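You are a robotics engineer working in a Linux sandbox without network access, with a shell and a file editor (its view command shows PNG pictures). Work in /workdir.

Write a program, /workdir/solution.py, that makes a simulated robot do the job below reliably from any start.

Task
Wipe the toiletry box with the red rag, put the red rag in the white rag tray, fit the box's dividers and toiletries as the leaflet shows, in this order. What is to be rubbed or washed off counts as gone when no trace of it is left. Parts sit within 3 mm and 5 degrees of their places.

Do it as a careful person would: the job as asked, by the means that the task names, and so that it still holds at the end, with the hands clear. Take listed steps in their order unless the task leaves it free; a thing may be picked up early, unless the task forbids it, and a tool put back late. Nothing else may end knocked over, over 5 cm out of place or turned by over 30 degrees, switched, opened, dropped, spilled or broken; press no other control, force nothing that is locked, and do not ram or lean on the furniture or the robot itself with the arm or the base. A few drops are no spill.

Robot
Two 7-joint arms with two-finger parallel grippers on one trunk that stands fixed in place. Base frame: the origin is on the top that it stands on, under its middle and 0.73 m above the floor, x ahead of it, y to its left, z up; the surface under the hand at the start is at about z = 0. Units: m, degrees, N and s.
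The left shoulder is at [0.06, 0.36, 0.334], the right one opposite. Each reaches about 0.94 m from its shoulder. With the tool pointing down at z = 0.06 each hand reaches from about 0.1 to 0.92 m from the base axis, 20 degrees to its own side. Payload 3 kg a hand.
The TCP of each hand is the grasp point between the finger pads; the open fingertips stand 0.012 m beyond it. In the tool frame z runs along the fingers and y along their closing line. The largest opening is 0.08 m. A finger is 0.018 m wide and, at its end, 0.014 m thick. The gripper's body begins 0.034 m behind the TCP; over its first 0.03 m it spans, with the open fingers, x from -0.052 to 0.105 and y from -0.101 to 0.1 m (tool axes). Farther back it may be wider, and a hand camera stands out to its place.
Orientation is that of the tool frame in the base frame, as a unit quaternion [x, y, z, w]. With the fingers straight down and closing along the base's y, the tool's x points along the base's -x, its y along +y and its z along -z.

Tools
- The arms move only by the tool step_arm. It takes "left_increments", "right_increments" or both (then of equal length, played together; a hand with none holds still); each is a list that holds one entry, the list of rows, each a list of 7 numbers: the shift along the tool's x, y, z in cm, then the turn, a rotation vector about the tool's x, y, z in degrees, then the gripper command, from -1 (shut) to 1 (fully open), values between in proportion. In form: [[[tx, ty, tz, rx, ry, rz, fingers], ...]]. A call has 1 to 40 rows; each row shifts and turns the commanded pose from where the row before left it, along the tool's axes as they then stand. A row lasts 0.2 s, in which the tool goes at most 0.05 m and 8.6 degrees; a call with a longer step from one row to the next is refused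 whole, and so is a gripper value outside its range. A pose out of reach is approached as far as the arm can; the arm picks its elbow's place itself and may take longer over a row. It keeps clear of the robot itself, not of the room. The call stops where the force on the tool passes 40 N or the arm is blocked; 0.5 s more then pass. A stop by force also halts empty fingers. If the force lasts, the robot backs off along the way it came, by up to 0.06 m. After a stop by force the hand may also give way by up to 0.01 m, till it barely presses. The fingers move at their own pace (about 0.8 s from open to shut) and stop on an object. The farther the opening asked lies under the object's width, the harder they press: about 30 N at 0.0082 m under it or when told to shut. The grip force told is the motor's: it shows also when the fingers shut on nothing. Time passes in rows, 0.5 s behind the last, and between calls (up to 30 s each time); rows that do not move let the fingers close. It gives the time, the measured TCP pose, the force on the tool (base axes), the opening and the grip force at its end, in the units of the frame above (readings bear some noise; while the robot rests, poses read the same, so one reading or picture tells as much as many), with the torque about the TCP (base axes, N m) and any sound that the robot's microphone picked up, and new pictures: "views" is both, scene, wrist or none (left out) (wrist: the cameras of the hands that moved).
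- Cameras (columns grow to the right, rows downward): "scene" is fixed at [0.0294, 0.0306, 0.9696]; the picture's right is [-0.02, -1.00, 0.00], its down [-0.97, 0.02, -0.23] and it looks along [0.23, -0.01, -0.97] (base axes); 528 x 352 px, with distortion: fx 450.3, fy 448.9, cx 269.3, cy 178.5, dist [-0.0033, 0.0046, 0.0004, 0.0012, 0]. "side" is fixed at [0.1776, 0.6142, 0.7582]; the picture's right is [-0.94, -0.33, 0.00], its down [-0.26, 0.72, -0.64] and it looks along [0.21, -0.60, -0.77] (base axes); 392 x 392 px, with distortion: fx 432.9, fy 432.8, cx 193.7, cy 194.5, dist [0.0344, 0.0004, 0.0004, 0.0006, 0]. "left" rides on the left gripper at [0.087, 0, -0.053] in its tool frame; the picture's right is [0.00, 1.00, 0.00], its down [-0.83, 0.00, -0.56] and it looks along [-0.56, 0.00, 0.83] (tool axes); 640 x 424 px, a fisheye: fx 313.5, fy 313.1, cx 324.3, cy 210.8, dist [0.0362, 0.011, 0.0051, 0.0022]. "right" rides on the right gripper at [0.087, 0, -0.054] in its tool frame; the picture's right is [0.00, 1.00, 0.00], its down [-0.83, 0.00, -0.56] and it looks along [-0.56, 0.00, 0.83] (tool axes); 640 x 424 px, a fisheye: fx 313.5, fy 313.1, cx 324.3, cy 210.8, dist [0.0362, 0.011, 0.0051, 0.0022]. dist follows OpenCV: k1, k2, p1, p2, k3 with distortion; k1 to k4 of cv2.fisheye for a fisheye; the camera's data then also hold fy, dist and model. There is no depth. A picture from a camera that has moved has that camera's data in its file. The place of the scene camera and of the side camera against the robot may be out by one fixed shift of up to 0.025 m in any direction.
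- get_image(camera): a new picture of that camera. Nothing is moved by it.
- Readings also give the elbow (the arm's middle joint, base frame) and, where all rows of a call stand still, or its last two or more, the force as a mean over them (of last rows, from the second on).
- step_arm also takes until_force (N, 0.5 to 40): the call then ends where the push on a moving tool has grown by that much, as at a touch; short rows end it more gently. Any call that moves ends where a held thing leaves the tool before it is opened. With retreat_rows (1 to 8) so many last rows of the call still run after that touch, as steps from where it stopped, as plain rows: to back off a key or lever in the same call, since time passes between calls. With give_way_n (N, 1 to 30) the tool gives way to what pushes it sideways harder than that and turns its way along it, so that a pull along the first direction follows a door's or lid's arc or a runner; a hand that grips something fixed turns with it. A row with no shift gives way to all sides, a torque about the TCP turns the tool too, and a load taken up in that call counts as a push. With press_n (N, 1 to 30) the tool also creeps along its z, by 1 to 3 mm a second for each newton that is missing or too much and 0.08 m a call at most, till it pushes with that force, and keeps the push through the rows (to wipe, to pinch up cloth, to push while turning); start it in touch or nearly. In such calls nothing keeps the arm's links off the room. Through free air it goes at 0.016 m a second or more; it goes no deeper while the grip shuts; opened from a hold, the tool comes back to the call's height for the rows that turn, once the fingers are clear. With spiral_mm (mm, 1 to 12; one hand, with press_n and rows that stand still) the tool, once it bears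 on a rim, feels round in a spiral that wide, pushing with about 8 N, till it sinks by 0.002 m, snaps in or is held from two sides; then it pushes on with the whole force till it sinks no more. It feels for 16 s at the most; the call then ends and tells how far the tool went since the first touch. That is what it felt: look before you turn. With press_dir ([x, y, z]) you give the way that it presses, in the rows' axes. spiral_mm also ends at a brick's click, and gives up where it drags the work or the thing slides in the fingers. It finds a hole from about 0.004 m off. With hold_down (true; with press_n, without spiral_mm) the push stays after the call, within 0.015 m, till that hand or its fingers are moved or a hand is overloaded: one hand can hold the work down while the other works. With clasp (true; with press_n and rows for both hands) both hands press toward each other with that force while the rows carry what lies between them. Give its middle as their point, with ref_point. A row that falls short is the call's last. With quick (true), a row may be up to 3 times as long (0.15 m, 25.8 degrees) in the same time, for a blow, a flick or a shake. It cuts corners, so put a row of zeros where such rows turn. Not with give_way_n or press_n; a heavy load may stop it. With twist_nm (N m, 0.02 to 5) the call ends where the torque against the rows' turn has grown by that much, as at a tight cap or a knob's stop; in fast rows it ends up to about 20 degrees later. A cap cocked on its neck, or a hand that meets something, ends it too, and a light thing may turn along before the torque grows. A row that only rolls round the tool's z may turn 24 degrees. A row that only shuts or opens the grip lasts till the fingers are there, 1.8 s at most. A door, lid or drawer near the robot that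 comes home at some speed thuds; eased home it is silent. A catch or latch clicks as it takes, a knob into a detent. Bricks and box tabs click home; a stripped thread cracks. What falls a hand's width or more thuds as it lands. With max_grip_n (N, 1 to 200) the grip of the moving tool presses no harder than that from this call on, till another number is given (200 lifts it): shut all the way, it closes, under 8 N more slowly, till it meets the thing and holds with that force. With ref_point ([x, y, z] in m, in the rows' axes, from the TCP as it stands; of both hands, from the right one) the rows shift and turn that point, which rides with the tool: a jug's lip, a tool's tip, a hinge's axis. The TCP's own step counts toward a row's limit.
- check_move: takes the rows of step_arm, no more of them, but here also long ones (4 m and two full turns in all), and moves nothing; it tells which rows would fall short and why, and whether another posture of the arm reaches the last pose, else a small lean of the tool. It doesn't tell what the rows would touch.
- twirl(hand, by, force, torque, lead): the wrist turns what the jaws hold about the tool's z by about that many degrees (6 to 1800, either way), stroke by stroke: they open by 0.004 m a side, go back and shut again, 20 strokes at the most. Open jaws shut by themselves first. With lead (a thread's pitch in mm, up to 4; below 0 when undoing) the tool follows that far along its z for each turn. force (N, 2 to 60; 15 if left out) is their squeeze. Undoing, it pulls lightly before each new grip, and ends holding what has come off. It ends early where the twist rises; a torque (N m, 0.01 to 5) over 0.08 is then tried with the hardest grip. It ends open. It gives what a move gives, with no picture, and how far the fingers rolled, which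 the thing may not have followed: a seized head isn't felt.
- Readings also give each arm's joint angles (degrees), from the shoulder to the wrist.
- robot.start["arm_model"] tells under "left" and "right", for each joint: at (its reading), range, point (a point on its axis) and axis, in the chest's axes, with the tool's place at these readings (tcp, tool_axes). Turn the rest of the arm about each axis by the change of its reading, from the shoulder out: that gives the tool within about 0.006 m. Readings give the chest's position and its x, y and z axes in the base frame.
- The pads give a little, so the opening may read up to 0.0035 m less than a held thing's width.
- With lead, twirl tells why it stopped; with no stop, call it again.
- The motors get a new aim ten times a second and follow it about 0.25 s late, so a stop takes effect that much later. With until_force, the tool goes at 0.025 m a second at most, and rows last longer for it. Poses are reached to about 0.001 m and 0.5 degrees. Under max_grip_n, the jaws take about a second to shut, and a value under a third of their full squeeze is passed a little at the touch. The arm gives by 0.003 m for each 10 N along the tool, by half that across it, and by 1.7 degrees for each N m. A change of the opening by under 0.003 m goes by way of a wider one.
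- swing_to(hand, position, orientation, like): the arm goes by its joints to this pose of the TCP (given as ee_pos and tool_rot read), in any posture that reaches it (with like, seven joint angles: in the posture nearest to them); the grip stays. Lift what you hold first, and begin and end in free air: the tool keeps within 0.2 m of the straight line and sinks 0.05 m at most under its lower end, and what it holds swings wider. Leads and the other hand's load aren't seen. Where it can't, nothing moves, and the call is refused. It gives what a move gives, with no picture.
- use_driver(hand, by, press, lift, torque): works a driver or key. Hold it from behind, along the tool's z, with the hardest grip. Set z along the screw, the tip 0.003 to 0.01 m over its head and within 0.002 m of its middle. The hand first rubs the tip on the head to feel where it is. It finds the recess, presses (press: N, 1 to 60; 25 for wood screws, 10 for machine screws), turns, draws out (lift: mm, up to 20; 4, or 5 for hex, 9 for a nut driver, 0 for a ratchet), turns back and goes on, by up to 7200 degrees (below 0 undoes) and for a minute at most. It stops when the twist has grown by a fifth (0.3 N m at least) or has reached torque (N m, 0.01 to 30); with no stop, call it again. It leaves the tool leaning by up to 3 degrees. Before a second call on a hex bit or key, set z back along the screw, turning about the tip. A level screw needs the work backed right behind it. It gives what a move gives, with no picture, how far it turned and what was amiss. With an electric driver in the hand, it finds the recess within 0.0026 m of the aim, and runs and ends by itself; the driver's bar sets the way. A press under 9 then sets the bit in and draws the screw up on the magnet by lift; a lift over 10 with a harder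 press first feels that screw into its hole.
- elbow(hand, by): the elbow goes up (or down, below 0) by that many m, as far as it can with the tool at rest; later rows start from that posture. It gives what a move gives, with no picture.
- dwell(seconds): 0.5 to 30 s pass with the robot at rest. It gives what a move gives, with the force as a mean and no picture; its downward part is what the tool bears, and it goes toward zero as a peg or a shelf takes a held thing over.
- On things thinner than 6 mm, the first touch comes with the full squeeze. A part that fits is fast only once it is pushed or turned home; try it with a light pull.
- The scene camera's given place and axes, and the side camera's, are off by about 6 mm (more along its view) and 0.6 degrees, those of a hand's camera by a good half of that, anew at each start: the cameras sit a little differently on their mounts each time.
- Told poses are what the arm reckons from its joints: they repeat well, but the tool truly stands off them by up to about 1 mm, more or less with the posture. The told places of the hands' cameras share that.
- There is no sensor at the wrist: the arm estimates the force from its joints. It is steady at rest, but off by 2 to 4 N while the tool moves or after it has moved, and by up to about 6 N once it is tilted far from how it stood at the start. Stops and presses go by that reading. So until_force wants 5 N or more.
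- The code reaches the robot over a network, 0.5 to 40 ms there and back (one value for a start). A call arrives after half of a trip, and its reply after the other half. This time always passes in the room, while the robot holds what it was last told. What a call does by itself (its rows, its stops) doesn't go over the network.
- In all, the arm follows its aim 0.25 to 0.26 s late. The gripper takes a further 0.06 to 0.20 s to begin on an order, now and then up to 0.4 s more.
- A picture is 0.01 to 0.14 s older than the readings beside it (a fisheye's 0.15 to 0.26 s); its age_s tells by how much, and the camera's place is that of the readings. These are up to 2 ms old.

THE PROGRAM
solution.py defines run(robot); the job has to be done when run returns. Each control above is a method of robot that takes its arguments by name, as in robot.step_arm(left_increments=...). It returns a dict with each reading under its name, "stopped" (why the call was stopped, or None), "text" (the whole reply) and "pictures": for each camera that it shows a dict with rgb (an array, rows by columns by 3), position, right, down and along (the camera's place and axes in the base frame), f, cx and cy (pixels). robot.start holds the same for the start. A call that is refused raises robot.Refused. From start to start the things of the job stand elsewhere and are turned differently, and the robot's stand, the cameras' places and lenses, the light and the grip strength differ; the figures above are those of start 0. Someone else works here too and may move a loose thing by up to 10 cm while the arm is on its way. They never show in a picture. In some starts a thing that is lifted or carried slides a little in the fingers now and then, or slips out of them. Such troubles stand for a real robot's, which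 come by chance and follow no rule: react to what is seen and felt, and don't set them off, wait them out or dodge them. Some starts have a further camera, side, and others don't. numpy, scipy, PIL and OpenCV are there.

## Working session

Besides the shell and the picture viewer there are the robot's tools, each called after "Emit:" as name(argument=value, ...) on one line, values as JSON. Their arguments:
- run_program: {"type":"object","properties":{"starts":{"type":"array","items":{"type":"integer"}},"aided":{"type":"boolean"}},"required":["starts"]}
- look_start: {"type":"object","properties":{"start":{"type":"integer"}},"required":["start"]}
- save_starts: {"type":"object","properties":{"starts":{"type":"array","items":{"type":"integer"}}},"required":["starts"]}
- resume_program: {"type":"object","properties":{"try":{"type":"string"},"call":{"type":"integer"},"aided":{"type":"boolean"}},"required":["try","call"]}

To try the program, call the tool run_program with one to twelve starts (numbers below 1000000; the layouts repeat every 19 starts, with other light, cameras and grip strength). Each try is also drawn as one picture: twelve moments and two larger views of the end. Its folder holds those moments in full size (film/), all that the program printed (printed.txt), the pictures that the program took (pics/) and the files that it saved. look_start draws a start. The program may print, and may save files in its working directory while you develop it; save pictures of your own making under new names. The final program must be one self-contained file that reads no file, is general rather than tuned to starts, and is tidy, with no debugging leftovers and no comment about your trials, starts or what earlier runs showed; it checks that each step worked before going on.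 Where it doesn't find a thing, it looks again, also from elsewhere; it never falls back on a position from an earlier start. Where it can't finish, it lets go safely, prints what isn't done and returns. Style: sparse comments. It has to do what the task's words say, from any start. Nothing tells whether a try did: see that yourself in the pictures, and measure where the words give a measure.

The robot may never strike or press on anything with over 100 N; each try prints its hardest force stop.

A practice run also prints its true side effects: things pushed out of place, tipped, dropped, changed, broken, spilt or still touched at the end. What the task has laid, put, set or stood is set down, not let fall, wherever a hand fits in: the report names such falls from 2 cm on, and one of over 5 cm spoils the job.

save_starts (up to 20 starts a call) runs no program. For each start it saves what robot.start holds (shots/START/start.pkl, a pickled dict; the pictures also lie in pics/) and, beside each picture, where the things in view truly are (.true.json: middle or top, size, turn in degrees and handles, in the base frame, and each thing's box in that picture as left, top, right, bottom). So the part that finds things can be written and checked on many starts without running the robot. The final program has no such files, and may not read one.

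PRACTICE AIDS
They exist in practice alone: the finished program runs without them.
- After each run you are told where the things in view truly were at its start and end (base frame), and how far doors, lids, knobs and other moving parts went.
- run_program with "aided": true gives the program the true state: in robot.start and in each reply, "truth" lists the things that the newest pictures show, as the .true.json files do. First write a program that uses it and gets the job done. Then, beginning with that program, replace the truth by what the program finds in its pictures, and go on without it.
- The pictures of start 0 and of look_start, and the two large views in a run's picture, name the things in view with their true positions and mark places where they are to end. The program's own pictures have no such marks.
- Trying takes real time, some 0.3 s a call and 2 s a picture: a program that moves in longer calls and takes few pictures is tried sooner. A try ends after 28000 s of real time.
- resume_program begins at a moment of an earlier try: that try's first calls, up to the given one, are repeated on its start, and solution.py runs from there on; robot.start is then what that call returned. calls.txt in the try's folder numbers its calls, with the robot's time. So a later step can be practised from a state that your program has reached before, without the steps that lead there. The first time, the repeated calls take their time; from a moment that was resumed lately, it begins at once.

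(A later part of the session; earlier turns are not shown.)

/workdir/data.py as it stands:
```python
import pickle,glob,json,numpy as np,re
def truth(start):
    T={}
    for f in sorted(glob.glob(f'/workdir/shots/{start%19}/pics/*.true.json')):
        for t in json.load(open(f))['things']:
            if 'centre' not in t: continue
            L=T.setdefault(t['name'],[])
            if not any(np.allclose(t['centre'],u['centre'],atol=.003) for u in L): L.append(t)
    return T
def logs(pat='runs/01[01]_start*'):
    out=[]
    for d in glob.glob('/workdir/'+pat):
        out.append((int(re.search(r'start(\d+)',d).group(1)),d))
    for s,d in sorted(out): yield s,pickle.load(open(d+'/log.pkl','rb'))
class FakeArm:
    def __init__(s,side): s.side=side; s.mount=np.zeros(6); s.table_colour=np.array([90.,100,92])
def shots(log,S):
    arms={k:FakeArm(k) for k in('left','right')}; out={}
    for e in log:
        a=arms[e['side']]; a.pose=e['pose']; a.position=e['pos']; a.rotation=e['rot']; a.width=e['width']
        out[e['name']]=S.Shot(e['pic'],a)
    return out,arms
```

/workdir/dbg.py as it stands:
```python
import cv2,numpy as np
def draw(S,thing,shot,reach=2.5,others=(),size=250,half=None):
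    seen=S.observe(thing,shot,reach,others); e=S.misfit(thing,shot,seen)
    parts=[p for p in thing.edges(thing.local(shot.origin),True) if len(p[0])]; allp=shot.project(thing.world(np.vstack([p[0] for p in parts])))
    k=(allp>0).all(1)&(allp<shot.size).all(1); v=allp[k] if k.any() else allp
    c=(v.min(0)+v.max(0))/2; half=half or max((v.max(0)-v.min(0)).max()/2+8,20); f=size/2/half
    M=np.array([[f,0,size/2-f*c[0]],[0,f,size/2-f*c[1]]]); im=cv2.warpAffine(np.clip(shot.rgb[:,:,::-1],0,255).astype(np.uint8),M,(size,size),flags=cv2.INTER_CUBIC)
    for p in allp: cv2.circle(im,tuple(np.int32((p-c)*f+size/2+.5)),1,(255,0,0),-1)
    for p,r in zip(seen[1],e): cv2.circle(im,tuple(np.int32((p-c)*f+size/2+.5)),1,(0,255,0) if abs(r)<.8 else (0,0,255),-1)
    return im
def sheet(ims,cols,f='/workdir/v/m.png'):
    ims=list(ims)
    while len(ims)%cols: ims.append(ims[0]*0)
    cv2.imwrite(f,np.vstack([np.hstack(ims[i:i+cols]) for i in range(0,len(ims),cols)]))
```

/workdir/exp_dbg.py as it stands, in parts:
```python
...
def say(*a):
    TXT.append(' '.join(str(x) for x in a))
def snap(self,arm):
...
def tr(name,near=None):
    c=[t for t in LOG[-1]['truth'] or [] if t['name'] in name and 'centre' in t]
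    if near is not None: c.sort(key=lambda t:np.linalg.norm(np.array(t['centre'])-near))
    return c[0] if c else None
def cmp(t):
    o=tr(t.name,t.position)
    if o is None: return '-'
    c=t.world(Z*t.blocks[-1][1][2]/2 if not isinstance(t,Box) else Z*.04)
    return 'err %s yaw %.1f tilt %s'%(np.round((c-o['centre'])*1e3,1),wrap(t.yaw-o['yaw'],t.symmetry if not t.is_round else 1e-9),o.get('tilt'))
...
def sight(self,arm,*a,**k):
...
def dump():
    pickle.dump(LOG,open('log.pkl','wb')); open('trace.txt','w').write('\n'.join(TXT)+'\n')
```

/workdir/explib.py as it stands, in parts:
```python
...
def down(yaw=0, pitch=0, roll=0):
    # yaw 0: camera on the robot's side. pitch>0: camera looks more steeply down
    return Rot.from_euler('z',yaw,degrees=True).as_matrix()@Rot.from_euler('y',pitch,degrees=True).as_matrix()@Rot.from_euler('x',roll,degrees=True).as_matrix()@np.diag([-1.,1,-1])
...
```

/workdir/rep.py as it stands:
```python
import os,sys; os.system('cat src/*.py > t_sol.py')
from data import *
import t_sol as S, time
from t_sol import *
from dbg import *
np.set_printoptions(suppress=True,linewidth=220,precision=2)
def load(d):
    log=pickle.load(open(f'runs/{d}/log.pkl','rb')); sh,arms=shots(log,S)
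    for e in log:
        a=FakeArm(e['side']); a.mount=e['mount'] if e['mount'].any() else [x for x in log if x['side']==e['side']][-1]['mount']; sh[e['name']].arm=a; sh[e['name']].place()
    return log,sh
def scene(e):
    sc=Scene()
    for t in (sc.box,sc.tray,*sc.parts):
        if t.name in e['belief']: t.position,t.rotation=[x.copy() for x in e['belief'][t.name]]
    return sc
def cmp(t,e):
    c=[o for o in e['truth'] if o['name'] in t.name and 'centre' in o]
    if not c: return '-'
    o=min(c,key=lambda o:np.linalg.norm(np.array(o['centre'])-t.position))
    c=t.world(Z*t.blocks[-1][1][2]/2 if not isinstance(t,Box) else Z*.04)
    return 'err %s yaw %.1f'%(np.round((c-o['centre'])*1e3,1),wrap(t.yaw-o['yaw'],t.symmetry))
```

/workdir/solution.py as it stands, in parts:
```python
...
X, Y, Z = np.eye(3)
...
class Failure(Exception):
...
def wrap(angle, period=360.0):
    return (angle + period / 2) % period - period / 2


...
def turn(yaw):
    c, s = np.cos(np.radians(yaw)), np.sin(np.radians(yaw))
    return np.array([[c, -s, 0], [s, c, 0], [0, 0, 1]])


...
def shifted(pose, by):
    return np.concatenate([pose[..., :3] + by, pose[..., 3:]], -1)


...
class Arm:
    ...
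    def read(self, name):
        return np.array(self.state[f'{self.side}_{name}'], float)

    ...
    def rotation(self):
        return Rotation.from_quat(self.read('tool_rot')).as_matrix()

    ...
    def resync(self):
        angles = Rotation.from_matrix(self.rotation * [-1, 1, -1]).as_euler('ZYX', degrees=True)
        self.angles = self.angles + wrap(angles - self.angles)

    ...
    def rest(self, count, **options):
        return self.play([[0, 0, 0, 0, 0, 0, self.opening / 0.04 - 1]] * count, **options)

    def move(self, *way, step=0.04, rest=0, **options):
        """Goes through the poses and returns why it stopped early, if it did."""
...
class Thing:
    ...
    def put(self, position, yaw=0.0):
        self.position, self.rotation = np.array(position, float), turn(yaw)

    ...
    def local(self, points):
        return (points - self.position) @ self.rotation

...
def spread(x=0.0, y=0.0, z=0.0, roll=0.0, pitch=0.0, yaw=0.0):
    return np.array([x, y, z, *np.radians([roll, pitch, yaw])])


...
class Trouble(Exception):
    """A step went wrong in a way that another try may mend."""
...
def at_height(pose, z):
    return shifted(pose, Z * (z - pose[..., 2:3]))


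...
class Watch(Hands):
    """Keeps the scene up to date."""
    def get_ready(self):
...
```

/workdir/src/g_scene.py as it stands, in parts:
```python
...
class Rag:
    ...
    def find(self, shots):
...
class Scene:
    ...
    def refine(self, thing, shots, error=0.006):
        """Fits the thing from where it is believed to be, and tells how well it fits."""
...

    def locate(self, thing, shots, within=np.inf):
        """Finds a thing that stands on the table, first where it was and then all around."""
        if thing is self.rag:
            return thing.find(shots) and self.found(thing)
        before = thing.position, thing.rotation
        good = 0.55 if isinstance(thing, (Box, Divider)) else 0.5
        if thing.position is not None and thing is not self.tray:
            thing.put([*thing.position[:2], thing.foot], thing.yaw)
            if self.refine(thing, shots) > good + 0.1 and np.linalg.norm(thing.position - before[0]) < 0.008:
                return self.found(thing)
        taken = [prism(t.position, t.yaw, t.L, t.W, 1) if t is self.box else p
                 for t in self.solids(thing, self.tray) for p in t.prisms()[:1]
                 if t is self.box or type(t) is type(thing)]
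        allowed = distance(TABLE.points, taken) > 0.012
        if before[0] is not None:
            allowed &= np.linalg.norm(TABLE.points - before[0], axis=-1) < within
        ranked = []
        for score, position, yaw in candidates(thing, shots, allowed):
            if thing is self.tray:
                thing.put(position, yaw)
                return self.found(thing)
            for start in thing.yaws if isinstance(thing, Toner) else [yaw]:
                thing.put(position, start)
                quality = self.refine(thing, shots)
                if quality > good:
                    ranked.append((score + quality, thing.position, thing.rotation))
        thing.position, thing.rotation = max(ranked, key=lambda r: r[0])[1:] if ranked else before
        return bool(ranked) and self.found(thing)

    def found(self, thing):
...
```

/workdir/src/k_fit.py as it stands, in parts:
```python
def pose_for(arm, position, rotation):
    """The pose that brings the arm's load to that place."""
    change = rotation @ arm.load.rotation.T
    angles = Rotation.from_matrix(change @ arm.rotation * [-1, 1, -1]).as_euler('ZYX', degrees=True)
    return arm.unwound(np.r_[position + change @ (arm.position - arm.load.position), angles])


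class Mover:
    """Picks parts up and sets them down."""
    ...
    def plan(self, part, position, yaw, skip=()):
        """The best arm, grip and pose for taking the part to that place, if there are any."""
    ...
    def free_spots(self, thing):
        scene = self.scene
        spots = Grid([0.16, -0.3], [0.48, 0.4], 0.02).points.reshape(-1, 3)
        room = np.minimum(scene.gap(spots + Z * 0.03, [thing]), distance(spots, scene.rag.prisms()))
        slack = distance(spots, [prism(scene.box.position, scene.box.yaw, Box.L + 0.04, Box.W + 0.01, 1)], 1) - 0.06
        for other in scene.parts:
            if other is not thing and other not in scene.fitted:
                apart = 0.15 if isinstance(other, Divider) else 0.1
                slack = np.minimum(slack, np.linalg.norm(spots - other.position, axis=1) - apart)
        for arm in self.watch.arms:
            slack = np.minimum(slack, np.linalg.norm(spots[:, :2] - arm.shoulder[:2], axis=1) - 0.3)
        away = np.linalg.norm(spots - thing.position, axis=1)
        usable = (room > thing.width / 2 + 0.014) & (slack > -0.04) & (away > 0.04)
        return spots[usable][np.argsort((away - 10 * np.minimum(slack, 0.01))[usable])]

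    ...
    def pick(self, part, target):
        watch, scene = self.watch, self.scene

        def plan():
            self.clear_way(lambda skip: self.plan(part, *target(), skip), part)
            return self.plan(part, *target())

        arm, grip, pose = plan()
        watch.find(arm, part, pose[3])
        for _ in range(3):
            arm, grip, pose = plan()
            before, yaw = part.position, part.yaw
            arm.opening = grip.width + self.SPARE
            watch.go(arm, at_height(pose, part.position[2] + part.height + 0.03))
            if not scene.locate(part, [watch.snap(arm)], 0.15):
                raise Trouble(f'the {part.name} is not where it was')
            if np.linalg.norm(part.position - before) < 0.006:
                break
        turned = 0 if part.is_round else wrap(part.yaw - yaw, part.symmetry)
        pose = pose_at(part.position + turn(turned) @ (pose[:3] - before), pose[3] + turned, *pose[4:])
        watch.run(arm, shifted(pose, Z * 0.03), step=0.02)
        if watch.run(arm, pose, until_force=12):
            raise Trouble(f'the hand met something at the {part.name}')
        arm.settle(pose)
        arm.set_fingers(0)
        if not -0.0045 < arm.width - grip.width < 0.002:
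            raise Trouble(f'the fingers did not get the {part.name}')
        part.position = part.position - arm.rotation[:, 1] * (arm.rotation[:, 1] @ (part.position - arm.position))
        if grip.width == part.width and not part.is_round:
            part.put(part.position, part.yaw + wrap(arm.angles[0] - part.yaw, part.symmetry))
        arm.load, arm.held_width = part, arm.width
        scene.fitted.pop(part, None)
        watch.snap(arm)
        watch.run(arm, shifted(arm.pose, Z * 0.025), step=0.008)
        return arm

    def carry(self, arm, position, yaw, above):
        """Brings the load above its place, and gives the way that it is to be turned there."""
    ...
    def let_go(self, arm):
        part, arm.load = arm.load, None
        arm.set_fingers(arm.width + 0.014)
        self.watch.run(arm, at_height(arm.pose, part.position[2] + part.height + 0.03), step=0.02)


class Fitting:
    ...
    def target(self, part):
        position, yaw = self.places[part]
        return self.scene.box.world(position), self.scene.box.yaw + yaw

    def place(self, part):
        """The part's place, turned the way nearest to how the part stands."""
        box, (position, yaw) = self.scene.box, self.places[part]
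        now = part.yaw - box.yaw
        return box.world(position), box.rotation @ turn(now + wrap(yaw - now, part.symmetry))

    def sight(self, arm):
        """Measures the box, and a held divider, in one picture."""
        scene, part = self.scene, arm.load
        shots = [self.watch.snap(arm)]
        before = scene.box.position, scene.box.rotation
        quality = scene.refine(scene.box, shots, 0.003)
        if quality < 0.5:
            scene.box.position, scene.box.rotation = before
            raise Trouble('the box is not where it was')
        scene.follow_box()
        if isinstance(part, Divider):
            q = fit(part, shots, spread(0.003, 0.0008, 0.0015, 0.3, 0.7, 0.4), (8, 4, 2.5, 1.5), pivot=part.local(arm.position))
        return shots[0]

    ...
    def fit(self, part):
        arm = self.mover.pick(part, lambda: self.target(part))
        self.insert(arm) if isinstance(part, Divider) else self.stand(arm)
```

View /workdir/v/m.png

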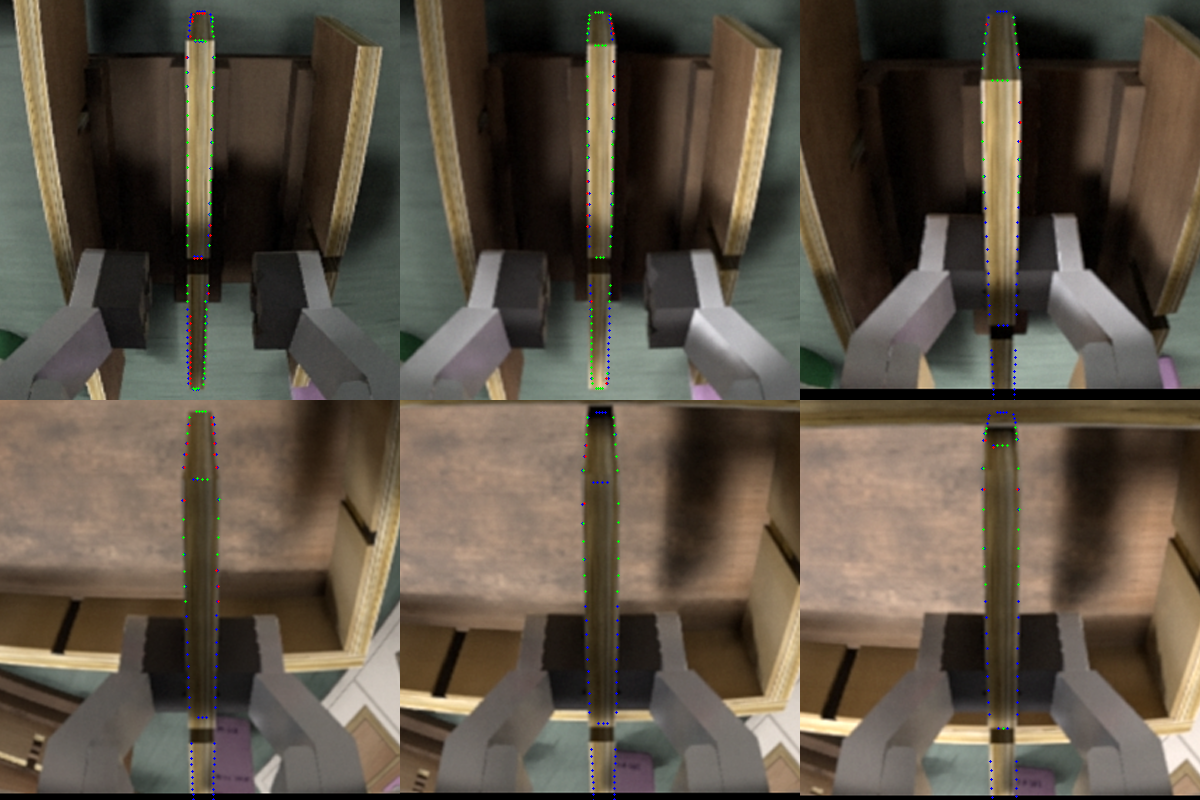

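```bash
cd /workdir; python3 - <<'E'
p='src/k_fit.py'; s=open(p).read()
s=s.replace("""        if isinstance(part, Divider):
            q = fit(part, shots, spread(0.003, 0.0008, 0.0015, 0.3, 0.7, 0.4), (8, 4, 2.5, 1.5), pivot=part.local(arm.position))
""","").replace("scene, part = self.scene, arm.load\n        shots","scene = self.scene\n        shots")
s=s.replace("""        watch.snap(arm)
        watch.run(arm, shifted(arm.pose, Z * 0.025)""","""        fit(part, [watch.snap(arm)], spread(0.002, 0.0006), (6, 4, 2.5, 1.5))
        watch.run(arm, shifted(arm.pose, Z * 0.025)""")
s=s.replace("""            part.put(part.position, part.yaw + wrap(arm.angles[0] - part.yaw, part.symmetry))""","""            along = arm.rotation[:, 1]
            part.put(part.position, part.yaw + wrap(np.degrees(np.arctan2(-along[0], along[1])) - part.yaw, part.symmetry))""")
s=s.replace("""        for _ in range(3):
            arm, grip, pose = plan()
            before, yaw = part.position, part.yaw
""","""        for _ in range(3):
            arm, grip, pose = plan()
            before, yaw = part.position, part.yaw
""")
s=s.replace("""            if not scene.locate(part, [watch.snap(arm)], 0.15):
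                raise Trouble(f'the {part.name} is not where it was')
            if np.linalg.norm(part.position - before) < 0.006:
                break
""","""            if scene.confirm(part, [watch.snap(arm)]):
                break
            watch.find(arm, part, pose[3])
        else:
            raise Trouble(f'the {part.name} is not where it was')
""")
open(p,'w').write(s)
p='src/g_scene.py'; s=open(p).read()
i=s.index("        before = thing.position, thing.rotation\n        good"); j=s.index("        taken = ")
s=s[:i]+'''        if thing.position is not None and thing is not self.tray and self.confirm(thing, shots, 0.62):
            return True
        before = thing.position, thing.rotation
        good = 0.55 if isinstance(thing, (Box, Divider)) else 0.5
'''+s[j:]
s=s.replace("    def locate(self",'''    def confirm(self, thing, shots, good=0.45):
        """Whether the thing still stands where it is believed to; if so, its place is made more exact."""
        before = thing.position, thing.rotation
        if self.refine(thing, shots) > good and np.linalg.norm(thing.position - before[0]) < 0.007:
            return self.found(thing)
        thing.position, thing.rotation = before
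        return False

    def locate(self''')
open(p,'w').write(s)
E
cat > exp_b.py <<'E'
def trial(f,arm,dx,dy,dyaw,dp,method,keep=False):
    w=f.watch; part=arm.load; down=lambda:(-Z@arm.rotation).tolist()
    def at(h):
        pos,rot=f.place(part); s=np.sign(rot[:,0]@w.scene.box.rotation[:,1]) if part.is_short else 1
        r=rot@Rotation.from_euler('zy',[dyaw,dp],degrees=True).as_matrix()
        return pose_for(arm,pos+Z*(h+abs(np.radians(dp))*part.reach)+rot@[s*dx/1e3,dy/1e3,0],r)
    w.run(arm,at(.058),step=.01,rest=1); w.run(arm,at(.046),step=.01,rest=1)
    pos,rot=f.place(part); o=(part.position-pos)@rot*1e3; t0=arm.state['clock']
    rel=(part.position-arm.position)@arm.rotation,arm.rotation.T@part.rotation
    if method=='spiral': arm.rest(3,press_n=8,spiral_mm=3,press_dir=down())
    elif method=='plain': arm.rest(10,press_n=7,press_dir=down())
    else:
        p=arm.pose; k=np.arange(1,33); r=np.minimum(k/14,1)*np.minimum((32-k)/4,1)
        way=[np.r_[p[:3]+rot@[.0016*a*np.sin(i*.55),.0022*a*np.sin(i*1.15),0],p[3]+.9*a*np.sin(i*.8+1),p[4:]] for i,a in zip(k,r)]
        arm.move(*way,press_n=7,press_dir=down())
    part.position,part.rotation=arm.position+arm.rotation@rel[0],arm.rotation@rel[1]
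    txt=arm.state['text']
    say('TRIAL',method,(dx,dy,dyaw,dp),'start',o.round(1),'end',((part.position-pos)@rot*1e3).round(1),'dt %.1f'%(arm.state['clock']-t0),'F',arm.read('force'),'|',txt[:txt.find('clock')][:200].replace('\n',' '))
    ok=(part.position-pos)[2]<.04
    if keep and ok: return True
    w.run(arm,at_height(arm.pose,at(.062)[2]),step=.01,rest=1); arm.resync()
    f.sight(arm); o=tr(part.name,part.position); say('   truth tilt',o['tilt'],cmp(part))
def run(robot):
    w=Watch(robot); m=Mover(w); f=Fitting(w,m)
    try:
        w.get_ready()
        for p in w.scene.parts[:3]:
            say('=====',p.name); arm=m.pick(p,lambda:f.target(p)); m.carry(arm,*f.target(p),.085); f.sight(arm)
            w.run(arm,shifted(pose_for(arm,*f.place(p)),Z*.085-.003*w.scene.box.rotation[:,1]*p.is_short),step=.01)
            w.run(arm,shifted(pose_for(arm,*f.place(p)),Z*.062-.003*w.scene.box.rotation[:,1]*p.is_short),step=.01,rest=1); f.sight(arm)
            if p is not w.scene.parts[1]:
                for t in((0,0,0,0),(-1.5,1.5,0,0),(0,-1.5,.8,0),(-1,1.5,-.8,2)):
                    for me in('plain','spiral','wiggle')[any(t):]: trial(f,arm,*t,me)
            for me in('wiggle','spiral','wiggle'):
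                if trial(f,arm,0,0,0,0,me,True): break
            else: raise Failure('no')
            w.run(arm,at_height(arm.pose,pose_for(arm,*f.place(p))[2]+p.drop),until_force=12)
            m.let_go(arm); w.scene.fitted[p]=np.array(f.places[p][0]),turn(f.places[p][1]); f.sight(arm)
        for p in w.scene.parts[3:]:
            say('=====',p.name); f.fit(p)
        w.find(w.active,w.scene.box)
    except Exception as e:
        say(traceback.format_exc()); print(repr(e))
    dump()
E
cat src/*.py exp_dbg.py exp_b.py > solution.py; python3 -c "import solution"
```

```text
(no output)
```

Emit:
run_program(starts=[5,9], aided=true)

```text
start 5: the program ran to its end; ended at 264 s after 151 calls; force stops 1, the hardest at 48 N; side effects: ca long is still touched; picture: runs/015_start5/film.png
truly, at the start (base frame, m): red rag middle [0.305, 0.362, 0.017], its own corners [[0.24, 0.418, 0.001], [0.245, 0.37, 0.001], [0.364, 0.278, 0.001], [0.358, 0.434, 0.016]], 43% lying open; toiletry box middle [0.366, 0.135, 0.04], turned 21.0 degrees; white rag tray top [0.435, 0.365, 0.004], turned -90.0 degrees; short divider middle [0.358, -0.051, 0.03], turned -1.0 degrees; short divider middle [0.357, -0.091, 0.03], turned -1.0 degrees; long divider middle [0.356, -0.131, 0.03], turned -1.0 degrees; toner bottle middle [0.48, -0.026, 0.069], turned -172.0 degrees; lotion bottle middle [0.474, -0.203, 0.055], turned 100.0 degrees; balm pot middle [0.263, -0.19, 0.034], turned -92.0 degrees; toiletry leaflet middle [0.629, 0.13, 0.133], turned -90.0 degrees; white rag tray middle [0.435, 0.365, 0.013], turned -90.0 degrees; divider holder middle [0.357, -0.091, 0.01], turned -1.0 degrees; ring peg middle [0.435, -0.27, 0.028], turned -90.0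 degrees; ring peg middle [0.435, -0.31, 0.028], turned -90.0 degrees; tall side middle [0.29, -0.28, 0.081], turned 0.0 degrees; ring peg middle [0.435, -0.35, 0.028], turned -90.0 degrees
truly, at the end (base frame, m): red rag middle [0.305, 0.362, 0.017], its own corners [[0.24, 0.418, 0.001], [0.245, 0.37, 0.001], [0.364, 0.278, 0.001], [0.358, 0.434, 0.016]], 43% lying open; toiletry box middle [0.368, 0.136, 0.04], turned 21.0 degrees; white rag tray top [0.435, 0.365, 0.004], turned -90.0 degrees; short divider middle [0.402, 0.144, 0.05], turned 111.0 degrees; short divider middle [0.337, 0.121, 0.05], turned 111.0 degrees; long divider middle [0.366, 0.137, 0.094], turned 21.0 degrees; toner bottle middle [0.48, -0.026, 0.069], turned -172.0 degrees; lotion bottle middle [0.474, -0.203, 0.055], turned 100.0 degrees; balm pot middle [0.263, -0.19, 0.034], turned -92.0 degrees; toiletry leaflet middle [0.629, 0.13, 0.133], turned -90.0 degrees; white rag tray middle [0.435, 0.365, 0.013], turned -90.0 degrees; divider holder middle [0.357, -0.092, 0.01], turned -2.0 degrees; ring peg middle [0.435, -0.27, 0.028], turned -90.0 degrees; tall side middle [0.29, -0.28, 0.081], turned 0.0 degrees; label feeder middle [0.306, 0.8, 0.038], turned -90.0 degrees
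Trouble('stopped in row 3 (right hand): the force on the tool passed its limit at 48 N (the readings are from after the stop); the commanded pose is now the measured one')

start 9: the program ran to its end; ended at 443 s after 268 calls; force stops 0; side effects: none; picture: runs/015_start9/film.png
truly, at the start (base frame, m): red rag middle [0.305, 0.362, 0.017], its own corners [[0.24, 0.418, 0.001], [0.245, 0.37, 0.001], [0.364, 0.278, 0.001], [0.358, 0.434, 0.016]], 43% lying open; toiletry box middle [0.28, 0.119, 0.04], turned -90.0 degrees; white rag tray top [0.435, 0.365, 0.004], turned -90.0 degrees; short divider middle [0.224, -0.056, 0.03], turned -26.0 degrees; short divider middle [0.206, -0.092, 0.03], turned -26.0 degrees; long divider middle [0.189, -0.128, 0.03], turned -26.0 degrees; toner bottle middle [0.362, -0.208, 0.069], turned 10.0 degrees; lotion bottle middle [0.524, -0.155, 0.055], turned -6.0 degrees; balm pot middle [0.373, -0.097, 0.034], turned -45.0 degrees; toiletry leaflet middle [0.624, 0.123, 0.133], turned -88.0 degrees; white rag tray middle [0.435, 0.365, 0.013], turned -90.0 degrees; ring peg middle [0.435, -0.27, 0.028], turned -90.0 degrees; ring peg middle [0.435, -0.31, 0.028], turned -90.0 degrees
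truly, at the end (base frame, m): red rag middle [0.305, 0.362, 0.017], its own corners [[0.24, 0.418, 0.001], [0.245, 0.37, 0.001], [0.364, 0.278, 0.001], [0.358, 0.434, 0.016]], 43% lying open; toiletry box middle [0.284, 0.123, 0.04], turned -91.0 degrees; white rag tray top [0.435, 0.365, 0.004], turned -90.0 degrees; short divider middle [0.284, 0.088, 0.028], turned -1.0 degrees; short divider middle [0.286, 0.157, 0.028], turned -2.0 degrees; long divider middle [0.285, 0.123, 0.056], turned 88.0 degrees; toner bottle middle [0.319, 0.193, 0.075], turned 89.0 degrees; lotion bottle middle [0.319, 0.051, 0.061], turned 97.0 degrees; balm pot middle [0.251, 0.124, 0.04], turned -107.0 degrees; divider holder middle [0.208, -0.088, 0.01], turned -27.0 degrees; white rag tray middle [0.435, 0.365, 0.013], turned -90.0 degrees; toiletry leaflet middle [0.624, 0.123, 0.133], turned -88.0 degrees; address label middle [0.28, 0.8, 0.075], turned -90.0 degrees; tall side middle [0.29, -0.28, 0.081], turned 0.0 degrees; label feeder middle [0.306, 0.8, 0.038], turned -90.0 degrees
```

```bash
cd /workdir; for s in 5 9; do echo "#### $s"; grep 'TRIAL\|=====\|truth\|12}' runs/015_start$s/trace.txt | sed 's/stopped in row 1 (.* hand): the force on the tool changed.*/STOP/; s/  */ /g' | cut -c1-260; done
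```

```text
#### 5
===== first short divider
t58 play right 1 {'until_force': 12} [344.8 -50.2 39.1] F [ 0. 1. -0.2] w24.4 []
TRIAL plain (0, 0, 0, 0) start [-0.1 -0.2 46.1] end [ 1.7 -0.3 39.9] dt 2.6 F [-1.5 3.2 6.3] | 
 truth tilt 3 err [-1.5 0.8 -0.3] yaw 0.4 tilt 3
TRIAL spiral (0, 0, 0, 0) start [-0.4 -0. 45.8] end [ 0.8 -0.6 33.8] dt 3.1 F [0.2 0.4 1.2] | 
 truth tilt 9 err [-1.2 1.9 -0.1] yaw 0.0 tilt 9
TRIAL wiggle (0, 0, 0, 0) start [ 0.7 0.3 46.5] end [ 1.4 -0.2 26.3] dt 6.9 F [-0.5 4.2 6.9] | 
 truth tilt 17 err [-1.9 3.1 1.7] yaw 0.5 tilt 17
TRIAL spiral (-1.5, 1.5, 0, 0) start [-1.9 1.5 46.2] end [-2.5 1.5 23.9] dt 18.1 F [0.2 5.3 8.2] | 
 truth tilt 21 err [-2.5 3.5 1.4] yaw 0.1 tilt 21
TRIAL wiggle (-1.5, 1.5, 0, 0) start [-1.6 1.7 46. ] end [-0.3 0.8 23.8] dt 6.9 F [0.5 1.5 7.6] | 
 truth tilt 22 err [-2.1 3.7 0.4] yaw 0.5 tilt 22
TRIAL spiral (0, -1.5, 0.8, 0) start [-0.2 -1.5 45.9] end [ 2.8 -3.1 22.4] dt 18.3 F [-2.5 4.1 6.2] | 
 truth tilt 21 err [-1.8 4. 0.5] yaw 0.4 tilt 21
TRIAL wiggle (0, -1.5, 0.8, 0) start [ 0.3 -1.7 46.1] end [ 2. -1.9 22.3] dt 6.9 F [-0.6 3.5 5.5] | 
 truth tilt 21 err [-1.9 3.2 0.4] yaw 0.2 tilt 21
TRIAL spiral (-1, 1.5, -0.8, 2) start [-0.7 1. 48.2] end [ 2. 3.9 21.4] dt 18.5 F [ 1.2 -3.6 7.5] | 
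 truth tilt 22 err [-2. 3.6 -0.6] yaw 0.1 tilt 22
TRIAL wiggle (-1, 1.5, -0.8, 2) start [-0.7 1.9 48. ] end [-0.4 -0. 21.7] dt 7.0 F [-0.1 1.2 6.2] | 
 truth tilt 22 err [-2.2 3.4 -1. ] yaw -0.1 tilt 22
TRIAL wiggle (0, 0, 0, 0) start [ 0.3 -0.4 45.2] end [ 1.6 -1. 21.6] dt 6.9 F [-1.8 2.2 6.1] | 
t202 play right 1 {'until_force': 12} [405. 135.4 59.2] F [0.4 1.3 1.2] w5.6 STOP
===== second short divider
t215 play right 1 {'until_force': 12} [345.4 -90.3 40.1] F [ 0.6 1.5 -0.3] w23.7 []
TRIAL wiggle (0, 0, 0, 0) start [ 0.1 0.4 46.1] end [ 0.3 -0.5 32.3] dt 6.9 F [-0.3 2.8 5.1] | 
t238 play right 1 {'until_force': 12} [341. 111.1 60.9] F [ 1.3 1.4 -0.3] w5.6 STOP
===== long divider
t250 play right 1 {'until_force': 12} [ 374.8 -131.9 47. ] F [0.8 1.2 0.9] w23.7 []
#### 9
===== first short divider
t60 play right 1 {'until_force': 12} [212.8 -48.7 40.2] F [0.4 0.7 1.5] w24.1 []
TRIAL plain (0, 0, 0, 0) start [ 0.4 -0.2 46.5] end [ 0.1 -0.2 43.6] dt 2.6 F [-0.7 -2.7 6.1] | 
 truth tilt 0 err [-0.1 0.6 0.1] yaw -0.2 tilt 0
TRIAL spiral (0, 0, 0, 0) start [ 0.2 -0.3 45.8] end [0.1 1.3 0.6] dt 6.6 F [ 0.9 -1.5 0.8] | 
 truth tilt 0 err [-0.1 0.4 0.4] yaw -0.1 tilt 0
TRIAL wiggle (0, 0, 0, 0) start [-0.1 -0.5 45.7] end [-1.3 -0.5 5.1] dt 6.9 F [ 0.9 -1. -0.9] | 
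 truth tilt 0 err [ 0.4 -0.1 0.6] yaw 0.1 tilt 0
TRIAL spiral (-1.5, 1.5, 0, 0) start [ 1.6 1.7 46.6] end [ 0.3 3.7 -0. ] dt 20.7 F [7.4 1.5 7.8] | 
 truth tilt 0 err [-0.4 0.4 -0.4] yaw 0.0 tilt 0
TRIAL wiggle (-1.5, 1.5, 0, 0) start [ 1. 1.8 46.2] end [1. 0.5 5.8] dt 6.9 F [ 1.2 -2.7 0.3] | 
 truth tilt 0 err [ 0.2 0.8 -0.2] yaw -0.2 tilt 0
TRIAL spiral (0, -1.5, 0.8, 0) start [-0.3 -0.8 46.2] end [-0.5 0.3 -0.1] dt 7.2 F [ 1.3 -3. 0.2] | 
 truth tilt 0 err [ 0.2 0.6 -0.1] yaw -0.5 tilt 0
TRIAL wiggle (0, -1.5, 0.8, 0) start [ 0.1 -1.1 46.5] end [ 0.3 -1.6 19.5] dt 6.9 F [ 1.8 -1.6 0.6] | 
 truth tilt 0 err [-0.3 0.7 0.3] yaw 0.2 tilt 0
TRIAL spiral (-1, 1.5, -0.8, 2) start [ 0.8 0.7 48.3] end [0.3 1.1 0.5] dt 7.2 F [ 1. -0.3 1.8] | 
 truth tilt 2 err [ 0.3 0.7 -0.2] yaw -0.1 tilt 2
TRIAL wiggle (-1, 1.5, -0.8, 2) start [ 1.5 1.8 48.5] end [0.7 1.1 8.7] dt 6.9 F [2. 0.1 0.2] | 
 truth tilt 2 err [ 0.7 0. -0.1] yaw -0.3 tilt 2
TRIAL wiggle (0, 0, 0, 0) start [-0.2 0.3 45.9] end [-0.8 -0.1 6.7] dt 6.9 F [ 0.1 -3.2 1.7] | 
t187 play right 1 {'until_force': 12} [266.6 85.8 38.4] F [-0.2 -2.4 3.5] w5.6 []
===== second short divider
t198 play right 1 {'until_force': 12} [195.8 -82.4 39.1] F [ 0. -0.7 1. ] w24.5 []
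TRIAL wiggle (0, 0, 0, 0) start [ 0.2 0.5 46. ] end [-0.5 -0.5 -0.7] dt 6.9 F [ 1.6 -3.3 4.5] | 
t220 play right 1 {'until_force': 12} [268. 156. 37.2] F [ 0.5 -1.5 2.3] w5.6 []
===== long divider
t243 play left 1 {'until_force': 12} [ 194.9 -124.5 45.7] F [1.2 0.3 1.2] w23.9 []
TRIAL plain (0, 0, 0, 0) start [ 0.4 -0.1 46. ] end [ 1.1 0.2 41.8] dt 2.6 F [-1.2 0.4 4.4] | 
 truth tilt 1 err [0.3 4.2 0.2] yaw -0.1 tilt 1
TRIAL spiral (0, 0, 0, 0) start [ 0.2 0.9 45.6] end [ 2.2 -0.5 28.4] dt 4.4 F [ 0.9 1.1 -0.1] | 
 truth tilt 4 err [ 0.9 5. -0.4] yaw -0.1 tilt 4
TRIAL wiggle (0, 0, 0, 0) start [ 0.2 0.7 46.2] end [ 0.1 -0.2 28.8] dt 7.0 F [-0.1 2.9 7.7] | 
 truth tilt 8 err [ 0.2 6.7 -0.3] yaw -0.1 tilt 8
TRIAL spiral (-1.5, 1.5, 0, 0) start [-1.1 1.9 48.6] end [ 4. 0.7 28.5] dt 5.9 F [1.3 0.6 3.4] | 
 truth tilt 5 err [ 0.3 4.8 -0.3] yaw -0.1 tilt 5
TRIAL wiggle (-1.5, 1.5, 0, 0) start [-1.6 1.8 47.7] end [-1.8 1. 28.9] dt 6.9 F [0.5 0. 1.2] | 
 truth tilt 1 err [ 0.8 3.4 -0.7] yaw -0.5 tilt 1
TRIAL spiral (0, -1.5, 0.8, 0) start [ 0.5 -2. 46.6] end [ 0.6 -1.7 35.5] dt 3.4 F [0.2 1.4 1.9] | 
 truth tilt 3 err [ 0.5 3.6 -0.1] yaw 0.4 tilt 3
TRIAL wiggle (0, -1.5, 0.8, 0) start [ 0.3 -1.2 46.2] end [-0.2 -1.1 28.7] dt 7.0 F [0.8 0.3 5.2] | 
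 truth tilt 8 err [0.9 1.3 0.2] yaw 0.3 tilt 8
TRIAL spiral (-1, 1.5, -0.8, 2) start [-0.1 2.2 51. ] end [-1.9 1.9 44.3] dt 7.7 F [-1. 0.8 1.2] | 
 truth tilt 3 err [ 0.2 4.4 -1.6] yaw 0.4 tilt 3
TRIAL wiggle (-1, 1.5, -0.8, 2) start [-0.8 1.2 49.8] end [-1.2 1.8 29.7] dt 7.0 F [ 1.9 -0.6 3.8] | 
 truth tilt 7 err [ 0.4 2.5 -1.1] yaw 0.1 tilt 7
TRIAL wiggle (0, 0, 0, 0) start [ 0.5 -0.1 45.7] end [ 0.3 -0. 27.1] dt 7.0 F [ 1.9 -0.5 5.9] | 
t349 play left 1 {'until_force': 12} [285. 125.5 70.9] F [ 0.6 -0.5 2.1] w5.6 STOP
===== balm pot
t364 play left 1 {'until_force': 12} [374.3 -96.8 63.9] F [-0.2 -0.2 1.4] w63.7 []
===== lotion bottle
t392 play left 1 {'until_force': 12} [ 526.2 -152.1 79.3] F [1.1 0. 1.1] w55.6 []
===== toner bottle
t423 play right 1 {'until_force': 12} [ 360.1 -204.9 89.4] F [ 1.3 -1.4 -2. ] w53.5 []
```

```bash
cd /workdir; cat > t1.py <<'E'
from rep import *
for d in ('015_start9','015_start5'):
  log,sh=load(d); ims=[]
  for k,e in enumerate(log[:-1]):
    if 'pick' in e['tag'] or 'find' in e['tag'] or ('pick' in log[k-1]['tag']):
        sc=scene(log[k+1]); 
        n=next((x['load'] for x in log[k:] if x['load']),None)
        if n is None: continue
        p=[t for t in sc.parts if t.name==n][0]
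        if e['load']:
            x=sh[k]; o=[o for o in e['truth'] if o['name'] in n and 'centre' in o]; o=min(o,key=lambda o:np.linalg.norm(np.array(o['centre'])-x.tcp))
            print(d,k,e['tag'],n,'held: true centre in tool',(np.array(o['centre'])-x.tcp)@x.tool*1e3,o.get('tilt'),cmp([t for t in scene(e).parts if t.name==n][0],e))
        else: print(d,k,e['tag'],n,e['pose'],cmp(p,e))
E
python3 t1.py; grep -n 'snap' runs/015_start9/trace.txt | sed -n '24,32p'
```

```text
015_start9 7 look_at<find first short divider [  0.26  -0.07   0.21 -26.42  34.     0.  ] err [0.3 0.5 0.3] yaw -0.5
015_start9 8 pick<run first short divider [  0.21  -0.05   0.08 -26.51  10.     0.  ] err [ 0.9  1.3 -0. ] yaw -0.2
015_start9 9 pick<run first short divider held: true centre in tool [-14.79   0.62   7.57] 0 err [-0.1 -0.7 -0. ] yaw -0.2
015_start9 10 sight<sight first short divider held: true centre in tool [-14.84   0.36   8.38] 0 err [0.2 0.3 0.8] yaw -0.2
015_start9 22 look_at<find second short divider [  0.24  -0.11   0.21 -26.04  34.     0.  ] err [ 0.5  0.5 -0.3] yaw -0.2
015_start9 23 pick<run second short divider [  0.19  -0.08   0.08 -26.16  10.     0.  ] err [ 1.7  0.2 -0.6] yaw -0.6
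015_start9 24 pick<run second short divider held: true centre in tool [-14.57   0.33   6.71] 0 err [ 0.7 -0.8 -0.6] yaw 0.4
015_start9 25 sight<sight second short divider held: true centre in tool [-14.03   0.65   6.67] 1 err [ 1.  -0.2 -0.7] yaw 0.0
015_start9 28 look_at<find long divider [   0.17   -0.12    0.22 -206.33   22.      0.  ] err [ 2.   1.3 -0.8] yaw 0.3
015_start9 29 pick<run long divider [   0.19   -0.12    0.08 -206.7     0.      0.  ] err [ 4.4 -0.7  0.4] yaw 0.3
015_start9 30 pick<run long divider held: true centre in tool [-5.3   0.51 16.41] 0 err [ 4.4 -1.7  0.4] yaw 0.3
015_start9 31 sight<sight long divider held: true centre in tool [-4.46 -0.45 16.11] 0 err [0.6 3.8 0.1] yaw -0.2
015_start9 43 look_at<find balm pot [ 0.4  -0.07  0.21 45.   34.    0.  ] err [2.1 0.1 1. ] yaw 0.0
015_start9 44 pick<fit balm pot [ 0.38 -0.1   0.1  45.   20.    0.  ] err [ 2.9 -0.4  0. ] yaw 0.0
015_start9 45 pick<fit balm pot held: true centre in tool [-8.32  0.7  28.69] 0 err [1.9 0.6 0. ] yaw 0.0
015_start9 46 sight<sight balm pot held: true centre in tool [-8.4  -0.5  28.34] 0 err [ 0.8 -0.2 -0.3] yaw 0.4
015_start9 48 look_at<find lotion bottle [   0.49   -0.18    0.21 -150.     34.      0.  ] err [2.5 1.5 0.3] yaw 6.0
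015_start9 49 pick<fit lotion bottle [   0.53   -0.15    0.14 -105.     10.      0.  ] err [2.8 2.3 1. ] yaw 6.0
015_start9 50 pick<fit lotion bottle held: true centre in tool [-6.55 -1.01 23.12] 0 err [1.8 2.3 1. ] yaw 6.0
015_start9 51 sight<sight lotion bottle held: true centre in tool [-5.29 -0.25 23.04] 0 err [-1.7  0.5  0.7] yaw 6.4
015_start9 53 look_at<find toner bottle [ 0.36 -0.17  0.21 99.77 34.    0.  ] err [-1.2  0.4  0.3] yaw 0.2
015_start9 54 pick<fit toner bottle [  0.36  -0.2    0.17 100.24  44.     0.  ] err [-1.   0.7  0.6] yaw -0.6
015_start9 55 pick<fit toner bottle held: true centre in tool [-11.01  -0.07  17.44] 0 err [-0.   0.7  0.6] yaw -0.6
015_start9 56 sight<sight toner bottle held: true centre in tool [-10.47  -0.79  17.51] 0 err [-0.4 -1.7  0.3] yaw -0.3
015_start5 7 look_at<find first short divider [ 0.4  -0.05  0.21 -1.46 34.    0.  ] err [ 0.7  0.5 -0. ] yaw -0.2
015_start5 8 pick<run first short divider [ 0.34 -0.05  0.08 -1.17 10.    0.  ] err [ 1.4 -0.2 -0.5] yaw -0.3
015_start5 9 pick<run first short divider held: true centre in tool [-13.97   0.18   7.29] 0 err [ 1.4 -0.2 -0.5] yaw -0.3
015_start5 10 sight<sight first short divider held: true centre in tool [-15.4    0.1    6.94] 0 err [-1.  -0.3 -0.6] yaw -0.1
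015_start5 22 look_at<find second short divider [ 0.4  -0.09  0.21 -1.18 34.    0.  ] err [ 1.3  0.1 -0.1] yaw -0.5
015_start5 23 pick<run second short divider [ 0.34 -0.09  0.08 -1.5  10.    0.  ] err [ 1.9  1.6 -0.6] yaw -0.5
015_start5 24 pick<run second short divider held: true centre in tool [-14.05   0.51   6.21] 0 err [ 0.9 -0.4 -1.6] yaw -0.5
015_start5 25 sight<sight second short divider held: true centre in tool [-14.94   0.48   6.59] 0 err [-0.7  0.5 -1. ] yaw 0.2
015_start5 28 look_at<find long divider [  0.32  -0.11   0.21 148.67  34.     0.  ] err [ 1.  -1.1 -0.2] yaw 0.3
015_start5 29 pick<run long divider [  0.37  -0.13   0.08 178.31   0.     0.  ] err [ 5.1 -3.3  0.8] yaw 0.4
015_start5 30 pick<run long divider held: true centre in tool [-19.1   -0.03  17.31] 1 err [ 5.1 -0.3  0.8] yaw 0.4
015_start5 31 sight<sight long divider held: true centre in tool [-19.15  -0.34  17.54] 0 err [4.9 1.6 1.1] yaw -0.6
80:t196 snap 23 pick<run right [194.6 -83.7  82.5] [-26.2  10.    0. ] w24.5
82:t202 snap 24 pick<run right [196.1 -83.4  39.2] [-26.4  10.    0. ] w5.6
83:t208 snap 25 sight<sight right [268.4 155.5 124.1] [-0.8 10.2 -0.1] w5.6
86:t210 snap 26 sight<sight right [264.9 154.8  99.2] [-0.9 10.2 -0.1] w5.6
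92:t222 snap 27 sight<sight right [267.8 155.9  79.8] [-1.  10.2 -0.1] w19.4
95:t237 snap 28 look_at<find left [ 166.6 -115.6  217.4] [-206.3   22.     0. ] w79.9
96:t240 snap 29 pick<run left [ 192.3 -124.3   80.8] [-206.7    0.     0. ] w23.9
98:t245 snap 30 pick<run left [ 195.  -125.9   46.4] [-206.7    0.     0. ] w5.6
99:t252 snap 31 sight<sight left [280.5 123.5 133.1] [-91.   -0.1   0.1] w5.6
```

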